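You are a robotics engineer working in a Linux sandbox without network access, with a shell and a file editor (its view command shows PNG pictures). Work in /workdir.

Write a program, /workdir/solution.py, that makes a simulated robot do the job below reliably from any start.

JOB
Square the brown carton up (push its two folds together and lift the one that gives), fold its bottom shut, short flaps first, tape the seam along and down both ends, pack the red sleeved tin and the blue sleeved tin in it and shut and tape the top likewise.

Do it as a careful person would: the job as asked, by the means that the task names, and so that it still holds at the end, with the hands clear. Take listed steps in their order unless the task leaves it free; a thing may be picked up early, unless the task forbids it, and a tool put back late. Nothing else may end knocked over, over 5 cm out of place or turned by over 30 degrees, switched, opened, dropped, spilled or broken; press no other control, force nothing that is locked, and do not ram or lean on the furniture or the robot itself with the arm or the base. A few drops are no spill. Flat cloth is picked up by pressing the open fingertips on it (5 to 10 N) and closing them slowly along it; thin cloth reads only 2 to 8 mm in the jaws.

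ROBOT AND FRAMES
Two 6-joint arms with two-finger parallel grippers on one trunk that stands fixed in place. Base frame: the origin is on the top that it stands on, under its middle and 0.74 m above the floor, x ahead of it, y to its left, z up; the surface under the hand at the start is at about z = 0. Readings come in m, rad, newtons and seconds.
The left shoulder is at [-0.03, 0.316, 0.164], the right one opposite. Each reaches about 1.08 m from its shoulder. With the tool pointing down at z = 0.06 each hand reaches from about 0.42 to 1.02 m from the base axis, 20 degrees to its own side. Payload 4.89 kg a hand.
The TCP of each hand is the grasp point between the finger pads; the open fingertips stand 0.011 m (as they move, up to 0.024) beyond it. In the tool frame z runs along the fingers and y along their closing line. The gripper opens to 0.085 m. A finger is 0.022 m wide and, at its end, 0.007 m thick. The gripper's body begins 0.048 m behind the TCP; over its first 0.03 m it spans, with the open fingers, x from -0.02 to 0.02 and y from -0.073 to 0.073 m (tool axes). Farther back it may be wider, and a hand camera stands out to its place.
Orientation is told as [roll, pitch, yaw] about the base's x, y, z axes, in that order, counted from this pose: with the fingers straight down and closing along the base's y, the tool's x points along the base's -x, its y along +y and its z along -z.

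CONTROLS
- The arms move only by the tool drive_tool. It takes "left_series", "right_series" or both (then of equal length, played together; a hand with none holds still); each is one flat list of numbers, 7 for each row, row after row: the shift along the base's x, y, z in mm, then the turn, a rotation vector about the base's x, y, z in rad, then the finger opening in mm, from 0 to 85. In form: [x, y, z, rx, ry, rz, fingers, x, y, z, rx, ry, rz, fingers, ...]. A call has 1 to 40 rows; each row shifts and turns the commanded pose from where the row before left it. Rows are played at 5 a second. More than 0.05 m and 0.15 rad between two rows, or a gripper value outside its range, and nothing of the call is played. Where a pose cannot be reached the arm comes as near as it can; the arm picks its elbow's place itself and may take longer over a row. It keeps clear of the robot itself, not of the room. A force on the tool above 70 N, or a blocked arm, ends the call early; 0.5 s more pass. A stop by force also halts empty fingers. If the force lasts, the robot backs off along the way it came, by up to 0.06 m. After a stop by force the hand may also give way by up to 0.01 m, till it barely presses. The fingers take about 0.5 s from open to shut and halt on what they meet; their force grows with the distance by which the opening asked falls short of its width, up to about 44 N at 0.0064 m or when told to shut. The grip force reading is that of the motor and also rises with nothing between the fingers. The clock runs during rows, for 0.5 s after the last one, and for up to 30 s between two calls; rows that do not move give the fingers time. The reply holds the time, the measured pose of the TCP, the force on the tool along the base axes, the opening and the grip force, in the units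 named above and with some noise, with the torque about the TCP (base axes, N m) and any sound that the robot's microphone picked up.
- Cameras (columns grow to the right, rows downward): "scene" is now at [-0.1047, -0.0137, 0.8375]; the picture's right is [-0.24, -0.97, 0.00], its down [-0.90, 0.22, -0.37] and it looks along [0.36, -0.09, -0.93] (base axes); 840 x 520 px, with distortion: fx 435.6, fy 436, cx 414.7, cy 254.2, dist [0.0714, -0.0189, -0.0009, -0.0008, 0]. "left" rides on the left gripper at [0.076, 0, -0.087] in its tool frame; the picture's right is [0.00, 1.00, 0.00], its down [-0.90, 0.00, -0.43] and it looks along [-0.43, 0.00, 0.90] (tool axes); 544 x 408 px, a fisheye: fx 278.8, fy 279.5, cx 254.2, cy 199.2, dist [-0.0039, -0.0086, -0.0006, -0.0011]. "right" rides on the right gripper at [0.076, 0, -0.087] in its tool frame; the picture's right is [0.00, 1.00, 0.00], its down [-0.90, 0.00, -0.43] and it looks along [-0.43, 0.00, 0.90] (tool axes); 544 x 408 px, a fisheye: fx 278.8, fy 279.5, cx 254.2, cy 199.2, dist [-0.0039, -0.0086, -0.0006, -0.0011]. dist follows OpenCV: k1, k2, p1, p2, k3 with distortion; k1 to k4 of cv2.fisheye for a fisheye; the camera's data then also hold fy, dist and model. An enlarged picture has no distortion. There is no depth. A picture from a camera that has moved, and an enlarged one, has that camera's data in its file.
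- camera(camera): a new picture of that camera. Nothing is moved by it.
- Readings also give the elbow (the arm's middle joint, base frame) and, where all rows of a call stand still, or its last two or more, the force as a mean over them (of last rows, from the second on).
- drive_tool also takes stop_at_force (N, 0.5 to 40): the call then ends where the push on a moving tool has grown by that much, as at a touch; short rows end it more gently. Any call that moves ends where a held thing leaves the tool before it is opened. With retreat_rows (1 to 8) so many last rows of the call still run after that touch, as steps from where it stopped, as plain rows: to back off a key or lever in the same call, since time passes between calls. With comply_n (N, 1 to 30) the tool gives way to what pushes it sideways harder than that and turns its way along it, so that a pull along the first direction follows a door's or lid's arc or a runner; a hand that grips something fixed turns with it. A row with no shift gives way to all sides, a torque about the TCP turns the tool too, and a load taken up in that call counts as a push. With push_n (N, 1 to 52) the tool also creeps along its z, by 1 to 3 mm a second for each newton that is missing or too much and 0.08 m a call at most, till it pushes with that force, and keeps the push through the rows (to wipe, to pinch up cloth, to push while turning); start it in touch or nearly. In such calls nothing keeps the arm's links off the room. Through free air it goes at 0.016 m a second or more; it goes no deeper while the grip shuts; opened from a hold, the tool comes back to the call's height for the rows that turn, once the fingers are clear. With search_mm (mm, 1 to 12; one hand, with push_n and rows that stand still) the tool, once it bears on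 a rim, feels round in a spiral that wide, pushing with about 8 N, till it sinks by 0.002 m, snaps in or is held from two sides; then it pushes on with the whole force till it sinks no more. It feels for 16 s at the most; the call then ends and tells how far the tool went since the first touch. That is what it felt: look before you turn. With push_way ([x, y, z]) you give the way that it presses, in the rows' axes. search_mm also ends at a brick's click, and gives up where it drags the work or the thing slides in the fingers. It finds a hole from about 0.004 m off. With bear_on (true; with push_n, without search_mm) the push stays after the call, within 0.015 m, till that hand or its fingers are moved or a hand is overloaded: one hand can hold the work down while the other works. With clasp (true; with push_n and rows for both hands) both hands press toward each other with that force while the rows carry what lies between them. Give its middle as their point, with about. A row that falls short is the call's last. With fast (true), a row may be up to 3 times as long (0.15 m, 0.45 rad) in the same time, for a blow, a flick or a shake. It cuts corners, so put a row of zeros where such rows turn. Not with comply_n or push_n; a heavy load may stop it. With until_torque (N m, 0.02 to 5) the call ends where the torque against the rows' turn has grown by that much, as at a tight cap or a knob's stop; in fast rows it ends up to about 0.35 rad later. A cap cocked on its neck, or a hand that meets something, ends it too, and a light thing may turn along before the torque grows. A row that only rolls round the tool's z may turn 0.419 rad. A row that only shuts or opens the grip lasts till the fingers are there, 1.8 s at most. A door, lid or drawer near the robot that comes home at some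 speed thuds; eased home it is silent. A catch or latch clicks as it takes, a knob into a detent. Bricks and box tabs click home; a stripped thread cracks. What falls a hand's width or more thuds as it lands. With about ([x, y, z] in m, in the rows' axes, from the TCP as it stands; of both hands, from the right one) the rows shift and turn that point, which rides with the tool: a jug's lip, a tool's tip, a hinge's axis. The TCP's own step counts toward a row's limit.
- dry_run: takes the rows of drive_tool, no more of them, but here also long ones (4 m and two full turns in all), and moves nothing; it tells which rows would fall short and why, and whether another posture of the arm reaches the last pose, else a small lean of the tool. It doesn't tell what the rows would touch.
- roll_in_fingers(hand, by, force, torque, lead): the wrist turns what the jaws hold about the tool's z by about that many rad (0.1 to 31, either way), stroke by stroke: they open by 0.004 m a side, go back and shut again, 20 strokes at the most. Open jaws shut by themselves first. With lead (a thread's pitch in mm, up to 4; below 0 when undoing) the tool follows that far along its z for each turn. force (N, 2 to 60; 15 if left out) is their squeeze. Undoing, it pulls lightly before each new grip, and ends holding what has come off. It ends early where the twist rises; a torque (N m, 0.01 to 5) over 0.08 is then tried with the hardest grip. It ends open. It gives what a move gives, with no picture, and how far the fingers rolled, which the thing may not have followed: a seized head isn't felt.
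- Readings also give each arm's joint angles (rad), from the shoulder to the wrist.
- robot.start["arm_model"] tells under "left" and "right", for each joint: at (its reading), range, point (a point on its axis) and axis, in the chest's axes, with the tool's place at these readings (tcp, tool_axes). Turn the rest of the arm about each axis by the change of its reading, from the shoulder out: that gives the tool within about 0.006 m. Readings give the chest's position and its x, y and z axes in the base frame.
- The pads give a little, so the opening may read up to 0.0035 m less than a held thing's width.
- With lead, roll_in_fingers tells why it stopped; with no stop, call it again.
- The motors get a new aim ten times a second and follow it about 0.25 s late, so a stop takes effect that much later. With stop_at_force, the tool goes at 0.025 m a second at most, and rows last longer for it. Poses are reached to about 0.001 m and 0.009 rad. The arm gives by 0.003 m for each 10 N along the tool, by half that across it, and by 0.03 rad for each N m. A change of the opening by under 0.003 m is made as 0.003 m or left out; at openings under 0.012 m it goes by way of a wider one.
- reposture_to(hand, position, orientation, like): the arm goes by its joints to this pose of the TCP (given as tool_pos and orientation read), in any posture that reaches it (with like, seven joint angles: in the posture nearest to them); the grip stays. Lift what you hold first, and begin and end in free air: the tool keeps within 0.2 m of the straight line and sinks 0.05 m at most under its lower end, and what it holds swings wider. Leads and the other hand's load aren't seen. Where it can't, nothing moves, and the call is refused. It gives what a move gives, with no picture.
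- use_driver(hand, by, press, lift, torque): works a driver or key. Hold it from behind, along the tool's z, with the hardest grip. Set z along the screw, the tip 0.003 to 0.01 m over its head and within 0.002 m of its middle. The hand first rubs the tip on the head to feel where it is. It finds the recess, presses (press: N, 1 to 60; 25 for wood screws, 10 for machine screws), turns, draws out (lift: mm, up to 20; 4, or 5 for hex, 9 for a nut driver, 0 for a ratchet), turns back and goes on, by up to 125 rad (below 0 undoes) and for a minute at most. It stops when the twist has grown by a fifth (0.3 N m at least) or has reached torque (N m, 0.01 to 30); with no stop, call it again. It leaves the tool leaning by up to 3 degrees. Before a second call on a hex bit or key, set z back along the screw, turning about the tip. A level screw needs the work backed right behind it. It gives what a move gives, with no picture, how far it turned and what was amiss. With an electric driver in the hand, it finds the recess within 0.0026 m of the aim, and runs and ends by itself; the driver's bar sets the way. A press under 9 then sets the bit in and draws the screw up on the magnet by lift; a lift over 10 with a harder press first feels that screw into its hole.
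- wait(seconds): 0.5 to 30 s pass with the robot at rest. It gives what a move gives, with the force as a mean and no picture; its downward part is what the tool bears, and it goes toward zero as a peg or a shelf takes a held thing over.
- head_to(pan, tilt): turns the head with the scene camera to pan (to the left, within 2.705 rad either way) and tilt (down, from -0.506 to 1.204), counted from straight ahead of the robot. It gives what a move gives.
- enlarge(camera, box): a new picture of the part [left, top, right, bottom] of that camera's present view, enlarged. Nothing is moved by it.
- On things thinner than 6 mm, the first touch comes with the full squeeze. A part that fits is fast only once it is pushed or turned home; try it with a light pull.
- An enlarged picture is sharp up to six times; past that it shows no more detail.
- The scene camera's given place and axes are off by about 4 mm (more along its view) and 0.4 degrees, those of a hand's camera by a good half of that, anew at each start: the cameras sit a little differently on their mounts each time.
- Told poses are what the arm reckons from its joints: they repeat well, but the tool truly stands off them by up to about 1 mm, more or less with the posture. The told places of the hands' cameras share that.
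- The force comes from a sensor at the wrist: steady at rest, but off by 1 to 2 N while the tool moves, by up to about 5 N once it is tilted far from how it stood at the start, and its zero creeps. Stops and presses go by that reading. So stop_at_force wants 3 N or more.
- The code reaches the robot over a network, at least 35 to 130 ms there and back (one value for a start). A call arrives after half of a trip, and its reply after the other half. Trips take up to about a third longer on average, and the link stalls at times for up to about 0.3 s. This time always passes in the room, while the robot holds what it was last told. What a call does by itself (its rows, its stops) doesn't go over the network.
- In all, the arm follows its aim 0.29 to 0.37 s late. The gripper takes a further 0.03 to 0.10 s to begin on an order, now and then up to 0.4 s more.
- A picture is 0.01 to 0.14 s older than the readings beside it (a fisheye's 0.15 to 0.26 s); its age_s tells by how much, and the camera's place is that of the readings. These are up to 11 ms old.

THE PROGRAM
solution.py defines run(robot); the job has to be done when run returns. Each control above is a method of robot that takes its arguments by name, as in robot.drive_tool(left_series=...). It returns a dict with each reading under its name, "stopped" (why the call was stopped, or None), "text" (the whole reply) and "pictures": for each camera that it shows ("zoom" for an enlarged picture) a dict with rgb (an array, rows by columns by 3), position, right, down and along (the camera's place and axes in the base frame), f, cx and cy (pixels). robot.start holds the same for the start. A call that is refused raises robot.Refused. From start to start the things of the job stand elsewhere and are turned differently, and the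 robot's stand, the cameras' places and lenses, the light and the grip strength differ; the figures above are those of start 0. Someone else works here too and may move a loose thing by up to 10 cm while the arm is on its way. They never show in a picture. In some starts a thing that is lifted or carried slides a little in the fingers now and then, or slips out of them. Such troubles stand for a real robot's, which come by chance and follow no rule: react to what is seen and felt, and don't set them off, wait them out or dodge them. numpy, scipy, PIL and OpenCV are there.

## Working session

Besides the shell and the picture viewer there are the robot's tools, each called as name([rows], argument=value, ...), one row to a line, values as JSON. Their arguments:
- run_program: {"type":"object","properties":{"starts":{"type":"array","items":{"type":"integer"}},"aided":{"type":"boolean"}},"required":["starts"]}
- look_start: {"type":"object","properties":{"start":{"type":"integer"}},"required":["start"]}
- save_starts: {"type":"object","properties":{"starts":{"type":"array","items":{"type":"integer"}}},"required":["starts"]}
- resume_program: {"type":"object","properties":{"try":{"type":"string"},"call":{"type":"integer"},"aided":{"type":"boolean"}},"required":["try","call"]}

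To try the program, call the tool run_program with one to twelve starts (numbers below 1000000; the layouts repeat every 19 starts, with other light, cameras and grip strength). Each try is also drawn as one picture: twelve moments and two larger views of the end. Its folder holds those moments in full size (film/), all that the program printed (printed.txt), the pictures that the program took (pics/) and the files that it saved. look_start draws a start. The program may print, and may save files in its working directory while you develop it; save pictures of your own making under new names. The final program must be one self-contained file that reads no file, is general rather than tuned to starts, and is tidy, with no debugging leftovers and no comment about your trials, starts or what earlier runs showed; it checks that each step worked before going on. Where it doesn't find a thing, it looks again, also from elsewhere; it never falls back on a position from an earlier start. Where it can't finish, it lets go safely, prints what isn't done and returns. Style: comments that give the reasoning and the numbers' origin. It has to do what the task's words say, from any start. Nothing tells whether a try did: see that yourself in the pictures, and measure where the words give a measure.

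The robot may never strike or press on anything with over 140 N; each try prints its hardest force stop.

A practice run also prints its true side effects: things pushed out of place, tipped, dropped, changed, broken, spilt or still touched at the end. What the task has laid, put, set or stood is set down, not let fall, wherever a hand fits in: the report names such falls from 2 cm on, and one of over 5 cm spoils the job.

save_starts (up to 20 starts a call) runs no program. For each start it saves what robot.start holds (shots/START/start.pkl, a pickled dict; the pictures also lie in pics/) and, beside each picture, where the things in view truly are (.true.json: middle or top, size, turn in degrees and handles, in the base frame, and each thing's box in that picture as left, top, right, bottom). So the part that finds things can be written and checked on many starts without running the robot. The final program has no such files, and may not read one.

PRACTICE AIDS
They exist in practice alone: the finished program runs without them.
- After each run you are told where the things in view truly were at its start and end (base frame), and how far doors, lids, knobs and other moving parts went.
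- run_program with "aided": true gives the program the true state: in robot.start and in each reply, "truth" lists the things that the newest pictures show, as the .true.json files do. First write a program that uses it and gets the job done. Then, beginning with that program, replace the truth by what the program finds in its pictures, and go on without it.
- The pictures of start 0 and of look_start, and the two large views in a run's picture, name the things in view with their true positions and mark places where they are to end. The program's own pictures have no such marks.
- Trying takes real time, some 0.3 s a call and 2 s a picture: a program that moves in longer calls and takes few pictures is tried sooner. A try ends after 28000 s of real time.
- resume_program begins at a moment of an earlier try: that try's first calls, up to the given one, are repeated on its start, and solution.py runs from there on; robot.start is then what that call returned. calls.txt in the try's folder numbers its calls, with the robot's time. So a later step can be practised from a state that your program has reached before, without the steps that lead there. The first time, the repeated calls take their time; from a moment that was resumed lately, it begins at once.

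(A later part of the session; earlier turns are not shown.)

```bash
cd /workdir; ls runs | tail -5; W=220 dev/l.sh 086_start40 6 6 | head -80
```

```text
083_start21
083_start40
084_start40
085_start40
086_start40
STEP 6 tape the bottom real 0
  rooms [23]
  find_box (374 -480 -119.3) up-1 [66, 66, 51, 51] a89 err(-1 -3 -2.3) 0.52
163 draw_by_flap:2220/pinch:2228 t=538 |r p[305,-544,208] F[0.4,1.1,-0.6] M[-0.06,0.0,0.09] w30.0
164 pinch:2229/grip:567 t=539 |r p[305,-544,208] F[0.8,0.9,-0.7] M[-0.04,0.01,0.13] w11.8
165 pinch:2230/grip:567 t=541 |r p[305,-544,210] F[0.9,1.5,6.8] M[0.16,0.31,0.08] w3.7
166 steer:2213/draw_by_flap:2222 t=543 |r p[281,-517,209] F[-0.1,-0.5,3.5] M[0.1,0.11,0.29] w3.7
167 draw_by_flap:2223/grip:567 t=545 |r p[281,-517,209] F[1.0,0.6,-1.4] M[0.08,0.01,0.17] w20.0
168 steer:2213/draw_by_flap:2224 t=546 |r p[265,-570,229] F[0.9,0.5,-1.5] M[0.09,0.01,0.15] w20.0
  find_box (383 -497 -138.0) up-1 [66, 66, 51, 51] a89 err(3 -5 -0.0) 0.71
  BOX (383 -498 -138.4) up-1 [66, 66, 54, 51] a90 err(3 -6 -0.4) fb=50
  rooms [2]
173 hand_picture:1256/wait:570 t=566 |l p[289,385,503] F[0.2,-0.7,3.3] M[-0.12,0.25,0.08] w0.0 |r p[217,-1004,113] F[0.0,-1.0,-1.9] M[0.14,-0.12,0.16] w50.0
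174 loose_thing:1316/hand_picture:1260 t=566 camera right
  again gun (271 -960 16.5) 0.53 was (269 -968 18.0) true (268 -961 17.0)
175 tape:2381/pick:2048 t=567 |r p[216,-995,80] F[-0.2,-1.4,-1.3] M[0.14,-0.07,0.2] w50.0
176 tape:2381/pick:2049 t=570 |r p[217,-995,31] F[0.5,-0.9,-1.4] M[0.11,-0.05,0.18] w50.0
177 pick:2050/grip:567 t=571 |r p[217,-995,32] F[0.4,-1.3,-1.1] M[0.14,-0.07,0.18] w21.8
178 tape:2382/lift:2060 t=577 |r p[347,-956,253] F[-0.8,-0.7,0.5] M[0.12,-0.12,-0.04] w0.0 STOP stopped in row 22 (right hand): the held thing left the tool; the commanded pose is now th
  !!TROUBLE ('a move was stopped (stopped in row 22 (right hand): the held thing left the tool; the commanded pose is now the measured one)',) tape:2382 lift:2060 drive:563
179 open:2065/grip:567 t=578 |l p[289,385,502] F[0.1,-0.7,3.2] M[-0.1,0.24,0.08] w15.9
180 open:2065/grip:567 t=580 |r p[347,-956,253] F[-0.6,-0.6,0.2] M[0.09,-0.1,-0.03] w15.9
  find_box (384 -501 -138.0) up-1 [66, 66, 54, 51] a90 err(1 -4 -3.0) 0.51
182 let_go:2029/withdraw:597 t=583 |l p[289,385,502] F[0.0,-0.8,3.1] M[-0.07,0.22,0.08] w15.9 |r p[347,-956,253] F[-0.8,-0.3,0.0] M[0.06,-0.13,-0.01] w15.9
  find_box (385 -502 -135.8) up-1 [66, 66, 54, 51] a90 err(2 -4 -0.8) 0.71
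  BOX (385 -505 -135.5) up-1 [66, 66, 54, 51] a90 err(2 -7 -0.5) fb=50
  find gun (21 -100 -76.6) 0.42 true -
  find gun (238 -1013 3.1) 0.49 true -
  rooms [12]
  find_box (386 -501 -136.7) up-1 [66, 66, 54, 51] a90 err(3 -3 -1.7) 0.52
191 draw_by_flap:2220/pinch:2228 t=606 |r p[298,-541,206] F[-0.6,-0.6,1.3] M[0.08,-0.03,0.08] w29.6
192 pinch:2229/grip:567 t=607 |r p[298,-540,206] F[0.1,1.0,-0.8] M[0.07,-0.03,0.08] w11.5
193 pinch:2230/grip:567 t=609 |r p[298,-540,208] F[0.6,1.1,7.8] M[0.35,0.25,0.17] w3.7
194 steer:2213/draw_by_flap:2222 t=610 |r p[282,-517,207] F[-0.8,-0.8,4.2] M[0.21,0.08,0.06] w3.7
195 draw_by_flap:2223/grip:567 t=613 |r p[282,-517,207] F[0.9,0.6,-1.4] M[0.07,0.01,0.15] w20.0
196 steer:2213/draw_by_flap:2224 t=614 |r p[268,-571,226] F[0.7,1.5,-1.4] M[0.03,0.0,0.08] w20.0
  find gun (248 -1017 37.7) 0.43 true -
  again gun (236 -999 2.4) 0.40 was (238 -1013 3.1) true -
  find_box (385 -495 -137.1) up-1 [66, 66, 54, 51] a90 err(3 -4 -0.1) 0.70
  BOX (385 -497 -136.8) up-1 [66, 66, 54, 51] a90 err(3 -6 0.2) fb=51
  rooms [39]
202 hand_picture:1256/wait:570 t=640 |l p[289,385,502] F[0.1,-0.7,2.8] M[-0.07,0.21,0.08] w15.9 |r p[216,-1032,106] F[-0.7,-0.2,0.4] M[0.05,-0.14,-0.04] w50.0
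203 loose_thing:1316/hand_picture:1260 t=640 camera right
  find gun (223 -1040 -115.1) 0.32 true (254 -1021 42.0)
  again gun (258 -1037 11.6) 0.23 was (238 -1013 3.1) true (254 -1021 42.0)
  !!TROUBLE ('the gun is not where it was',) fetch_gun:2134 move_gun:2109 pick:2044 loose_thing:1317 check:1312
204 open:2065/grip:567 t=642 |l p[289,385,502] F[0.0,-0.6,3.1] M[-0.1,0.22,0.07] w31.8
205 open:2065/grip:567 t=644 |r p[216,-1032,106] F[-0.6,0.0,0.8] M[0.02,-0.15,-0.02] w65.9
  find_box (389 -496 -135.4) up-1 [66, 66, 54, 51] a90 err(6 -4 1.6) 0.54
207 let_go:2029/withdraw:597 t=647 |l p[289,385,502] F[0.1,-0.5,2.8] M[-0.09,0.22,0.07] w31.8 |r p[216,-1032,106] F[-0.6,0.0,0.4] M[0.02,-0.12,-0.02] w65.9
  find_box (385 -495 -137.3) up-1 [66, 66, 54, 51] a90 err(3 -4 -0.3) 0.70
  BOX (385 -497 -136.8) up-1 [66, 66, 54, 51] a90 err(3 -6 0.2) fb=51
  find gun (20 -101 -73.2) 0.42 true -
  find gun (238 -1012 3.9) 0.49 true -
  rooms [39]
215 hand_picture:1256/wait:570 t=673 |l p[289,385,502] F[-0.1,-0.6,2.8] M[-0.09,0.19,0.06] w31.8 |r p[215,-1032,106] F[-0.6,-0.4,0.3] M[0.07,-0.12,-0.05] w50.0
216 loose_thing:1316/hand_picture:1260 t=673 camera right
  find gun (233 -1088 165.9) 0.31 true (254 -1021 42.0)
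  again gun (266 -1027 13.9) 0.24 was (238 -1012 3.9) true (254 -1021 42.0)
217 move_gun:2109/pick:2048 t=674 |r p[204,-1034,79] F[0.5,-0.2,6.4] M[-0.14,-0.21,0.01] w50.3
218 move_gun:2109/pick:2049 t=676 |r p[201,-1036,76] F[-0.7,-0.6,0.3] M[0.1,-0.13,-0.06] w50.7 STOP stopped in row 3 (right hand): the force on the tool changed by as much as was asked; the 
  !!TROUBLE ("a move was stopped (stopped in row 3 (right hand): the force on the tool changed by as much as was asked; the commanded pose now lies on the row's line, as far along as the tool got)",) fetch_gun:2134 move_
219 open:2065/grip:567 t=677 |l p[289,385,502] F[-0.1,-0.4,3.2] M[-0.15,0.22,0.07] w48.1
220 open:2065/grip:567 t=679 |r p[201,-1036,76] F[-0.6,-0.4,0.3] M[0.07,-0.13,-0.04] w67.0
  find_box (387 -495 -137.8) up-1 [66, 66, 54, 51] a90 err(5 -4 -0.8) 0.57
222 let_go:2029/withdraw:597 t=682 |l p[289,385,502] F[0.0,-0.5,3.3] M[-0.15,0.23,0.08] w48.1 |r p[201,-1036,76] F[-0.8,-0.3,0.1] M[0.05,-0.14,-0.04] w67.0
  find gun (257 -1015 8.9) 0.48 true -
  again gun (258 -1016 8.9) 0.48 was (238 -1012 3.9) true -
  find_box (385 -495 -136.8) up-1 [66, 66, 54, 51] a90 err(3 -4 0.2) 0.71
  BOX (385 -498 -137.0) up-1 [66, 66, 54, 51] a90 err(3 -6 -0.0) fb=51
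  rooms [26]
228 hand_picture:1256/wait:570 t=706 |l p[289,385,502] F[0.3,-0.3,3.3] M[-0.17,0.26,0.08] w48.1 |r p[238,-1037,106] F[-0.5,-0.4,0.6] M[0.09,-0.12,-0.03] w49.6
229 loose_thing:1316/hand_picture:1260 t=706 camera right
  find gun (176 -1073 40.5) 0.31 true (263 -1013 33.0)
  again gun (274 -1022 14.2) 0.19 was (258 -1016 8.9) true (263 -1013 33.0)
  !!TROUBLE ('the gun is not where it was',) fetch_gun:2134 move_gun:2109 pick:2044 loose_thing:1317 check:1312
230 open:2065/grip:567 t=708 |l p[289,385,502] F[0.0,-0.6,3.3] M[-0.13,0.22,0.08] w64.0
231 open:2065/grip:567 t=710 |r p[238,-1037,106] F[-0.7,-0.2,0.6] M[0.07,-0.15,-0.02] w65.5
  find_box (384 -494 -140.7) up-1 [66, 66, 54, 51] a90 err(2 -3 -3.7) 0.52
233 let_go:2029/withdraw:597 t=712 |l p[289,385,502] F[0.3,-0.5,3.1] M[-0.13,0.26,0.1] w64.0 |r p[238,-1037,106] F[-0.4,-0.2,0.3] M[0.07,-0.1,-0.02] w65.5
```

View /workdir/runs/086_start40/film.png

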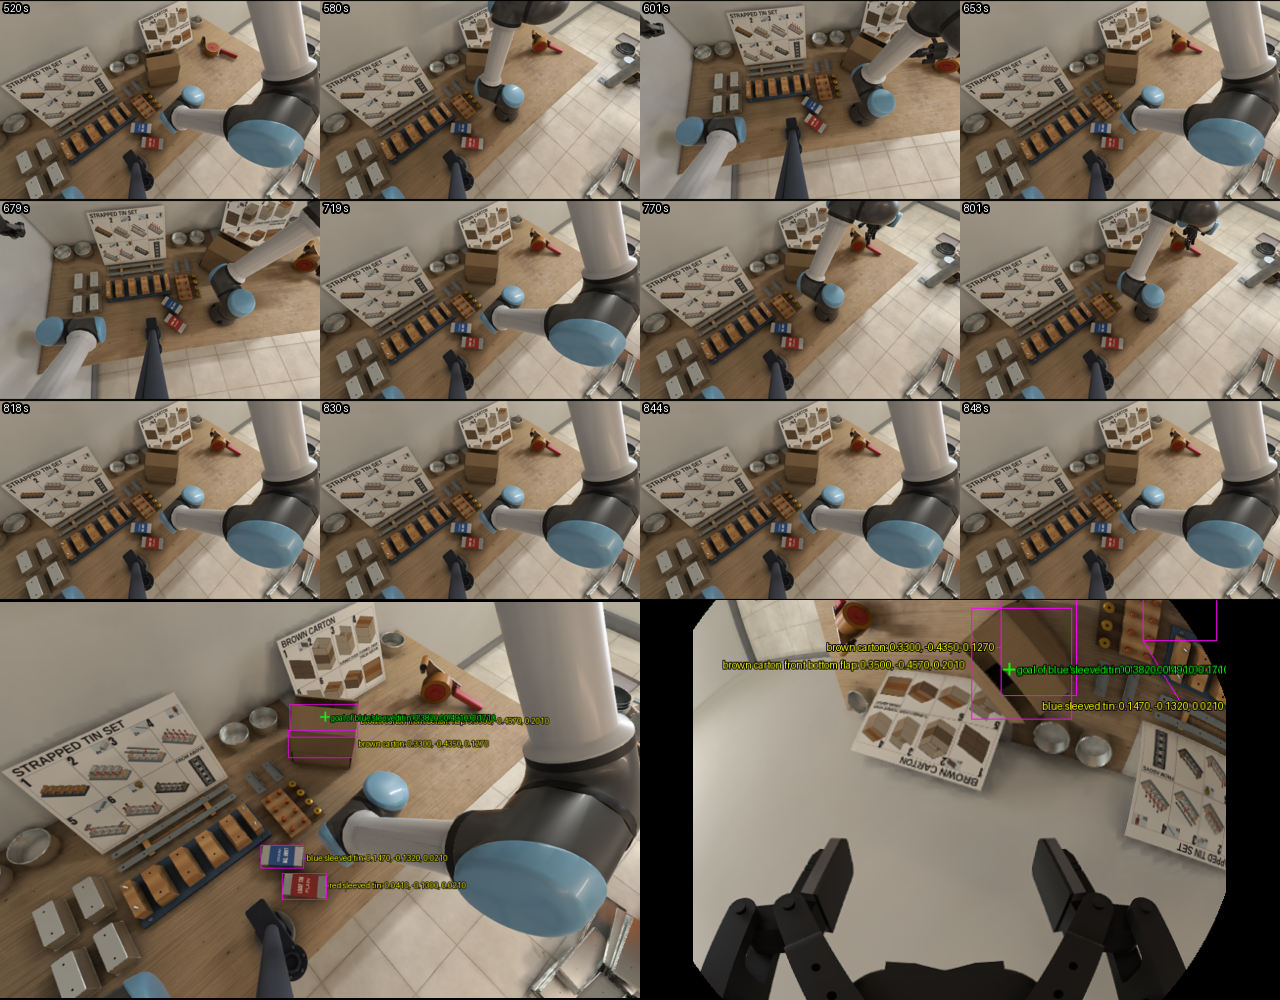

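```bash
cd /workdir; W=220 dev/l.sh 085_start40 6 6 | sed -n 1,32p; grep -n "def rising" -A42 src/e_job.py
```

```text
STEP 6 tape the bottom real 0
  rooms [23]
  find_box (374 -480 -119.2) up-1 [66, 66, 51, 51] a89 err(-1 -3 -2.2) 0.52
163 draw_by_flap:2217/pinch:2225 t=536 |r p[305,-543,208] F[0.4,1.2,-0.9] M[-0.02,0.0,0.08] w30.0
164 pinch:2226/grip:567 t=538 |r p[305,-543,208] F[0.3,1.3,-0.9] M[-0.03,-0.01,0.08] w11.8
165 pinch:2227/grip:567 t=540 |r p[305,-543,210] F[0.0,1.6,6.9] M[0.17,0.31,0.07] w3.7
166 steer:2210/draw_by_flap:2219 t=542 |r p[281,-516,208] F[0.0,-0.4,2.6] M[0.09,0.1,0.3] w3.7
167 draw_by_flap:2220/grip:567 t=544 |r p[282,-516,207] F[0.8,0.8,-1.1] M[0.03,0.01,0.13] w20.0
168 steer:2210/draw_by_flap:2221 t=545 |r p[266,-569,230] F[0.9,1.3,-1.6] M[0.05,0.02,0.12] w20.0
  find_box (384 -497 -137.5) up-1 [66, 66, 51, 51] a89 err(2 -5 -0.5) 0.71
  BOX (384 -497 -137.4) up-1 [66, 66, 51, 51] a90 err(2 -5 -0.4) fb=50
  rooms [2]
173 hand_picture:1254/wait:570 t=562 |l p[289,385,503] F[0.3,-0.6,3.1] M[-0.11,0.26,0.09] w0.0 |r p[216,-1004,112] F[0.1,-0.9,-1.5] M[0.11,-0.08,0.16] w50.0
174 loose_thing:1314/hand_picture:1258 t=562 camera right
  find gun (272 -960 16.4) 0.52 true (268 -961 17.0)
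  again gun (271 -960 16.4) 0.52 was (269 -968 18.0) true (268 -961 17.0)
175 tape:2378/pick:2045 t=564 |r p[218,-995,80] F[-0.2,-0.9,-1.7] M[0.12,-0.13,0.17] w50.0
176 tape:2378/pick:2046 t=567 |r p[218,-995,32] F[-0.3,-1.3,-1.5] M[0.15,-0.12,0.19] w50.0
177 pick:2047/grip:567 t=568 |r p[218,-995,32] F[-0.9,-1.6,-1.3] M[0.19,-0.11,0.2] w21.8
178 tape:2379/lift:2057 t=574 |r p[348,-956,253] F[-0.8,-0.1,-4.0] M[-0.08,0.02,-0.02] w21.8
  rooms [9]
181 tape:2414/hold_down:2402 t=592 |l p[347,-528,196] F[0.0,0.5,7.5] M[-0.26,-0.03,0.19] w85.5
182 hold_down:2403/press:578 t=594 |l p[347,-528,194] F[0.3,2.5,8.6] M[-0.22,-0.01,0.2] w85.8
183 hold_down:2403/press:578 t=595 |l p[347,-528,193] F[-0.2,0.3,11.3] M[-0.24,0.08,0.16] w85.8
184 hold_down:2403/press:578 t=596 |l p[347,-528,193] F[0.2,2.2,12.3] M[-0.25,0.05,0.2] w85.8
185 hold_down:2403/press:578 t=598 |l p[347,-528,193] F[0.4,2.1,12.4] M[-0.24,0.06,0.19] w85.8
186 hold_down:2403/press:578 t=600 |l p[347,-528,193] F[-0.5,0.4,14.0] M[-0.29,0.08,0.19] w85.8
187 tape:2415 t=602 |r p[493,-402,332] F[0.3,0.9,-3.6] M[-0.25,0.03,0.06] w21.8
188 tape:2419/stroke:2395 t=604 |r p[475,-419,333] F[5.1,4.4,-3.9] M[0.43,-0.77,0.17] w21.8 H:rip
      roller [-114.4    1.5  127.3] F [-5.9  0.7 -0.3]
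189 tape:2419/stroke:2395 t=606 |r p[475,-419,354] F[4.5,4.9,-4.1] M[0.43,-0.71,0.16] w21.8 H:rip
      roller [-114.1    0.7  148.8] F [-5.8 -0.1 -0.5]
35:def rising(place, grip):
36-    """The tool until a gripped thing leaves the table. Held so far back, the gun would pivot if lifted flat, so the right hand stands it on its nose."""
37-    nose = X * (ROLLER[0] + ROLLER_RADIUS)
38-    return [place @ placed(nose, nose, turn(Y, angle)) @ grip for angle in sweep(0, 60 * is_near(grip, TAPING_GRIPS["right"], 0.02, 15), 10)]
39-
40-
41-def reaching(place, grip):
42-    """The tool lined up before a grip, at it, and lifted."""
43-    poses = rising(place, grip)
44-    return [lined_up(poses[0], grip), *poses, raised(poses[-1], 0.05)]
45-
46-
47-def gun_pose(along, height, tilt):
48-    """In the box's ground frame, the gun with its roller's middle there, its handle tilted ahead of upright."""
49-    nose, roll_side = -Z * cos(tilt) - X * sin(tilt), Z * sin(tilt) - X * cos(tilt)
50-    return placed(ROLLER, np.array([along, 0, height]), np.column_stack([nose, roll_side, np.cross(nose, roll_side)]))
51-
52-
53-def fold_edge(flat, lean, side, along, height):
54-    """A half open hand beside a fold, touching it with the fingertips' inner edges only.
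55-
56-    Flat finger faces would pinch both layers of card and lock the fold.
57-    """
58-    rotation = leaning(side * X, lean, side * X)
59-    return flat @ touching(np.array([along, 0, height]), rotation, 0.05, -side * X)
60-
61-
62-def fixed_fold_hand(flat, gap, height=0.004, lean=10):
63-    return fold_edge(flat, lean, -1, FIXED_FOLD - gap, height)
64-
65-
66-def giving_fold_hand(flat, angle, gap, lift):
67-    """The hand at the fold that gives, when the narrow wall under it stands at this angle."""
68-    return fold_edge(flat, 15, 1, INNER[0] + 2 * INNER[1] * cos(angle) + gap, CARD + 2 * INNER[1] * sin(angle) + lift)
69-
70-
71-def lying_box(flat):
72-    return Box(flat @ pose(0 * Z, turn(X, -90)))
73-
74-
75-def flap_hand(ground, hinge, outward, rotation, angle, radius=0.055):
76-    """Shut fingertips on the outside of a flap that is folded in by this angle."""
77-    push = -outward * cos(angle) - Z * sin(angle)
```

```bash
cd /workdir; ls runs/086_start40/pics | head -40; python dev/pics.py 086_start40 3 520 174 203 216 2>&1 | tail -2
```

```text
196_zoom.json
196_zoom.png
198_scene.json
198_scene.png
206_scene.json
206_scene.png
207_zoom.json
207_zoom.png
210_right.json
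210_right.png
217_scene.json
217_scene.png
220_scene.json
220_scene.png
221_zoom.json
221_zoom.png
222_scene.json
222_scene.png
224_scene.json
224_scene.png
226_scene.json
226_scene.png
235_scene.json
235_scene.png
236_zoom.json
236_zoom.png
239_right.json
239_right.png
242_scene.json
242_scene.png
245_scene.json
245_scene.png
246_zoom.json
246_zoom.png
247_scene.json
247_scene.png
249_scene.json
249_scene.png
252_right.json
252_right.png
```

View /workdir/v/a.png

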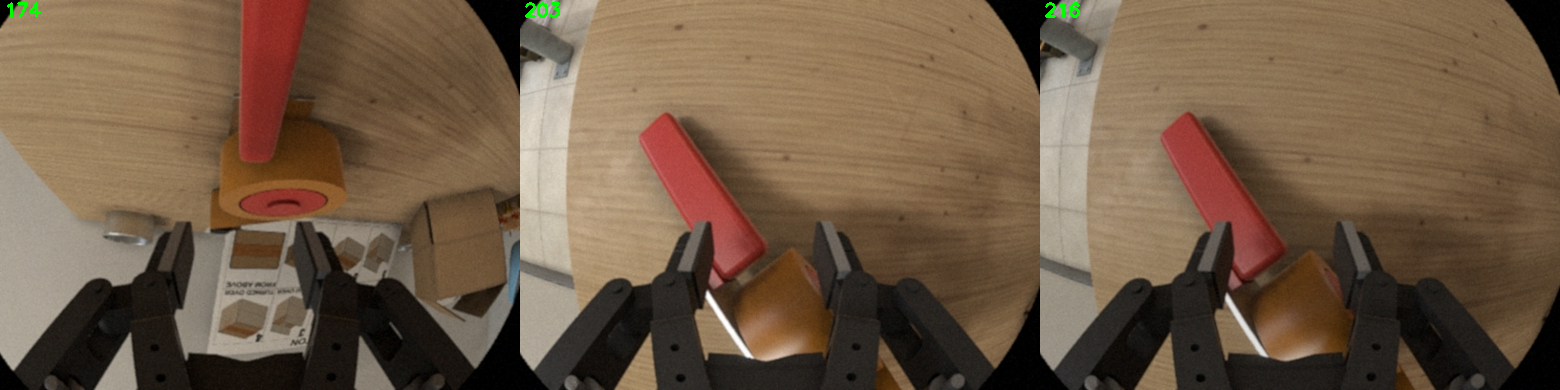

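```bash
cd /workdir; cat runs/086_start40/printed.txt | tail -20; sed -n 2020,2160p solution.py
```

```text
Letting go and looking again: a move was stopped (stopped in row 22 (right hand): the held thing left the tool; the commanded pose is now the measured one).
Letting go and looking again: the gun is not where it was.
Letting go and looking again: a move was stopped (stopped in row 3 (right hand): the force on the tool changed by as much as was asked; the commanded pose now lies on the row's line, as far along as the tool got).
Letting go and looking again: the gun is not where it was.
Letting go and looking again: a move was stopped (stopped in row 4 (right hand): the force on the tool changed by as much as was asked; the commanded pose now lies on the row's line, as far along as the tool got).
Letting go and looking again: the gun is not where it was.
Letting go and looking again: a move was stopped (stopped in row 4 (right hand): the force on the tool changed by as much as was asked; the commanded pose now lies on the row's line, as far along as the tool got).
Letting go and looking again: the right arm has no room to work on the gun.
Letting go and looking again: the right arm has no room to work on the gun.
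Letting go and looking again: the right arm has no room to work on the gun.
Letting go and looking again: the right arm has no room to work on the gun.
Letting go and looking again: the right arm has no room to work on the gun.
GAVE UP in 6 tape the bottom : it did not work in 6 tries [('accomplish', 2513)]
steps 6@160 real 352

    def let_go(self):
        """After a mishap: free the hands, and set down what one of them still holds."""
        cell = self.cell
        for arm in cell.arms:
            arm.aim = arm.tool
            if arm.side not in self.held or not self.holds(arm, self.held[arm.side][0]):
                self.open(arm, min(arm.width + 0.016, OPEN))
        self.notice_move()
        cell.withdraw()
        for arm in [arm for arm in cell.arms if arm.side in self.held]:
            name, grip, origin = self.held[arm.side]
            spots = shifted(origin, np.array(sorted(product(sweep(-0.12, 0.12, 0.02), sweep(-0.12, 0.12, 0.02), [0]), key=np.linalg.norm)))
            room = np.minimum(self.plan.floor_room(spots, BALLS[name]), self.plan.handling(arm, name, spots, grip))
            self.put(arm, spots[np.minimum(room, 0.004).argmax()])

    # ---- loose things

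    def pick(self, arm, name, grips):
        """Grip a loose thing by the best of the grips."""
        cell, place = self.cell, self.places[name]
        move = cell.choose(arm, [Move(reaching(place, grip), grip) for grip in grips], JAWS[name], work=name)
        cell.begin(move)
        self.forget(name)   # it has to be searched for unless it shows here
        self.set_place(name, self.eyes.loose_thing(name, {**self.places, name: place}, arm))
        if not is_near(self.places[name], place, 0.02, 12):
            raise Trouble(f"the {name} is not where it was")
        above, tool, *_ = reaching(self.places[name], move.way)
        cell.drive({arm: [above, blend(above, tool, 0.4)]})
        cell.drive({arm: [tool]}, 0.006, guard=12)
        cell.grip(arm, SHUT)
        if not self.holds(arm, name):
            raise Trouble(f"the fingers missed the {name}")
        self.homes.setdefault(name, self.places[name])
        return move.way

    def lift(self, arm, name, grip):
        place = self.places[name]
        self.held[arm.side], arm.load = (name, grip, place), load_of(name, grip)
        self.forget(name)
        self.cell.drive({arm: reaching(place, grip)[2:]}, 0.015, 0.08)

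    def open(self, arm, opening):
        self.held.pop(arm.side, None)
        arm.load = NO_LOAD
        self.cell.grip(arm, opening)

    def leave(self, arm, name, place, grip):
        """Let go of a thing that is on the table, and take the hand off it."""
        self.open(arm, JAWS[name] if name == "gun" else arm.width + 0.016)
        self.set_place(name, place)
        self.cell.drive({arm: [lined_up(arm.aim, grip)]}, 0.025)

    def put(self, arm, place):
        """Set a held thing down on the table."""
        name, grip, _ = self.held[arm.side]
        *tilts, touch = rising(place, grip)
        self.cell.travel(arm, raised(touch, 0.05))
        self.cell.lower(arm, touch, 15, 0.035)
        if tilts:
            self.cell.drive({arm: tilts[::-1]}, 0.015, 0.08)
        self.leave(arm, name, place, grip)

    def is_parked(self, name):
        return name in self.packed or name in self.parked and is_near(self.places[name], self.parked[name], 0.012, 10)

    def park_tins(self):
        """Move each tin that is in the way, or that the worker cannot take as it has to for packing."""
        for name in sorted([name for name in TINS if not self.is_parked(name)], key=lambda name: -self.places[name][0, 3]):
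            spots = self.plan.tin_spots(name, self.places[name], self.folding_site, self.reserved[name])
            if spots and not self.move_tin(name, spots):
                return self.drag(name, self.plan.freeing(name, self.places[name], TIN_GRIPS))
            self.parked[name] = self.places[name]

    def move_tin(self, name, spots):
        """Carry a tin to one of the spots, if a hand has room to grip it."""
        for grips in TIN_GRIPS, HIGH_GRIPS:
            try:
                move = self.plan.carrying(self.cell.arms, name, self.places[name], grips, spots)
            except Trouble:
                continue
            spot, grip = move.way
            self.lift(move.arm, name, self.pick(move.arm, name, [grip]))
            self.put(move.arm, spot)
            return True

    def move_gun(self, move):
        """Take the gun to a spot, sliding it if there is a way: lifted flat, it pivots in a weak grip."""
        arm, (spot, grip) = move.arm, move.way
        self.pick(arm, "gun", [grip])
        way = self.plan.sliding(arm, self.places["gun"], grip, spot)
        if way:
            self.cell.drive({arm: way}, 0.015, 0.08)
            self.leave(arm, "gun", spot, grip)
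        else:
            self.lift(arm, "gun", grip)
            arm.load = drooping(arm.load)
            self.put(arm, spot)

    def gun_is_at_hand(self):
        return self.plan.handling(self.plan.worker, "gun", [self.places["gun"]], self.plan.taping_grip)[0] > 0.002

    def gun_is_home(self):
        return is_near(self.places["gun"], self.home("gun"), 0.03, 18)

    def gun_is_aside(self):
        return self.gun_is_home() or clear_of(self.reserved["gun"], "gun", self.places["gun"]) > 0

    def fetch_gun(self):
        """Lay the gun where the worker can take it for taping; if it has fallen into a corner, draw it out first."""
        try:
            move = self.plan.fetching(self.places["gun"], self.home("gun"), self.reserved["gun"])
        except Trouble:
            return self.drag("gun", self.plan.freeing("gun", self.places["gun"], GUN_GRIPS))
        self.move_gun(move)

    def return_gun(self):
        """Lay the gun back, as near to where it lay as an arm has room; by way of a handier spot if need be."""
        steps = sorted(product((0, 0.015, -0.015), (0, 0.015, -0.015), (0, 10, -10)), key=np.count_nonzero)
        try:
            move = self.plan.carrying(self.cell.arms, "gun", self.places["gun"], GUN_GRIPS, shifted(self.home("gun"), np.array(steps)))
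        except Trouble:
            return self.fetch_gun()
        self.move_gun(move)

    # ---- making room

    def survey(self):
        for name, place in self.eyes.survey().items():
            self.set_place(name, place)

    def choose_sites(self):
        """Decide where each step is done. The tins are left out of that: they will make way."""
        plan, gun, flat = self.plan, self.places["gun"], self.places["carton"]
        with plan.supposing(without=["carton", *TINS]):
            try:
                self.folding_site, taping = plan.folding_site(gun)
            except Trouble:   # there is no room between the arms
                plan.give_work_to(self.right)
                self.folding_site, taping = plan.folding_site(gun)
            (self.turning_site, self.sense), turning = plan.turning_site(self.folding_site)
```

resume_program(try="083_start40", call=160, aided=true)

```text
start 40: the program ran to its end; ended at 1348 s after 280 calls; force stops 0; side effects: none; picture: runs/087_start40/film.png
truly, at the start (base frame, m): red sleeved tin middle [0.213, -0.409, 0.021], turned -15.0 degrees; brown carton inside top [0.135, -0.673, 0.079], turned -44.0 degrees; blue sleeved tin middle [0.483, -0.457, 0.021], turned -83.0 degrees; leaflet middle [0.597, 0.05, 0.133], turned -90.0 degrees; flat strap middle [0.466, 0.05, 0.015], turned -90.0 degrees; flat strap middle [0.418, 0.05, 0.015], turned -90.0 degrees; tack pin middle [0.324, -0.205, 0.025], turned -90.0 degrees; end handle middle [0.425, -0.218, 0.009], turned -90.0 degrees; tack pin middle [0.324, -0.25, 0.025], turned -90.0 degrees; tack pin middle [0.281, -0.205, 0.025], turned -90.0 degrees; red tape gun middle [0.268, -0.961, 0.029], turned 17.0 degrees; end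 handle middle [0.425, -0.293, 0.009], turned -90.0 degrees; tack pin middle [0.281, -0.25, 0.025], turned -90.0 degrees; round pie tin middle [0.62, -0.27, 0.023], turned -90.0 degrees; tack pin middle [0.238, -0.205, 0.025], turned -90.0 degrees; brown carton back bottom flap middle [0.212, -0.809, 0.011], turned to 0.0 degrees (shut 90.0, open 0.0)
truly, at the end (base frame, m): brown carton middle [0.314, -0.428, 0.127], turned -133.0 degrees; red sleeved tin middle [0.041, -0.13, 0.021], turned -45.0 degrees; brown carton inside top [0.37, -0.48, 0.171], turned -133.0 degrees; blue sleeved tin middle [0.147, -0.132, 0.021], turned 137.0 degrees
truly, parts that move: brown carton back bottom flap turns from 90 (shut) to 0 (open) degrees: 0 at the start, 0 to 90.3 on the way, 90.3 at the end; brown carton front bottom flap turns from 90 (shut) to 0 (open) degrees: 51.4 at the start, 50.5 to 90.3 on the way, 90.1 at the end; brown carton right bottom flap turns from 90 (shut) to 0 (open) degrees: 88 at the start, 87.5 to 90 on the way, 90 at the end; brown carton right wall turns from 90 (shut) to 0 (open) degrees: 88.9 at the start, 88.9 to 89.5 on the way, 89.3 at the end; brown carton back wall turns from 90 (shut) to 0 (open) degrees: 91.1 at the start, 90.5 to 91.1 on the way, 90.7 at the end; brown carton right top flap turns from 90 (shut) to 0 (open) degrees: -0 at the start, -0 to -0 on the way, -0 at the end; brown carton left bottom flap turns from 90 (shut) to 0 (open) degrees: 87.9 at the start, 87.4 to 90 on the way, 90 at the end; brown carton front top flap turns from 90 (shut) to 0 (open) degrees: 1.3 at the start, 0 to 1.7 on the way, 0.6 at the end
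Letting go and looking again: the left arm fell short.
Letting go and looking again: the left arm fell short.
Letting go and looking again: the left arm fell short.
Letting go and looking again: a move was stopped (stopped in row 6 (right hand): the held thing left the tool; the commanded pose is now the measured one).
Letting go and looking again: no room to get at the gun.
Letting go and looking again: no room to get at the gun.
Letting go and looking again: no room to get at the gun.
Letting go and looking again: no room to get at the gun.
Letting go and looking again: no room to get at the gun.
Letting go and looking again: the right arm has no room to work on the gun.
Letting go and looking again: the right arm has no room to work on the gun.
GAVE UP in 6 tape the bottom : it did not work in 6 tries [('accomplish', 2513)]
steps 6@160 real 998
```

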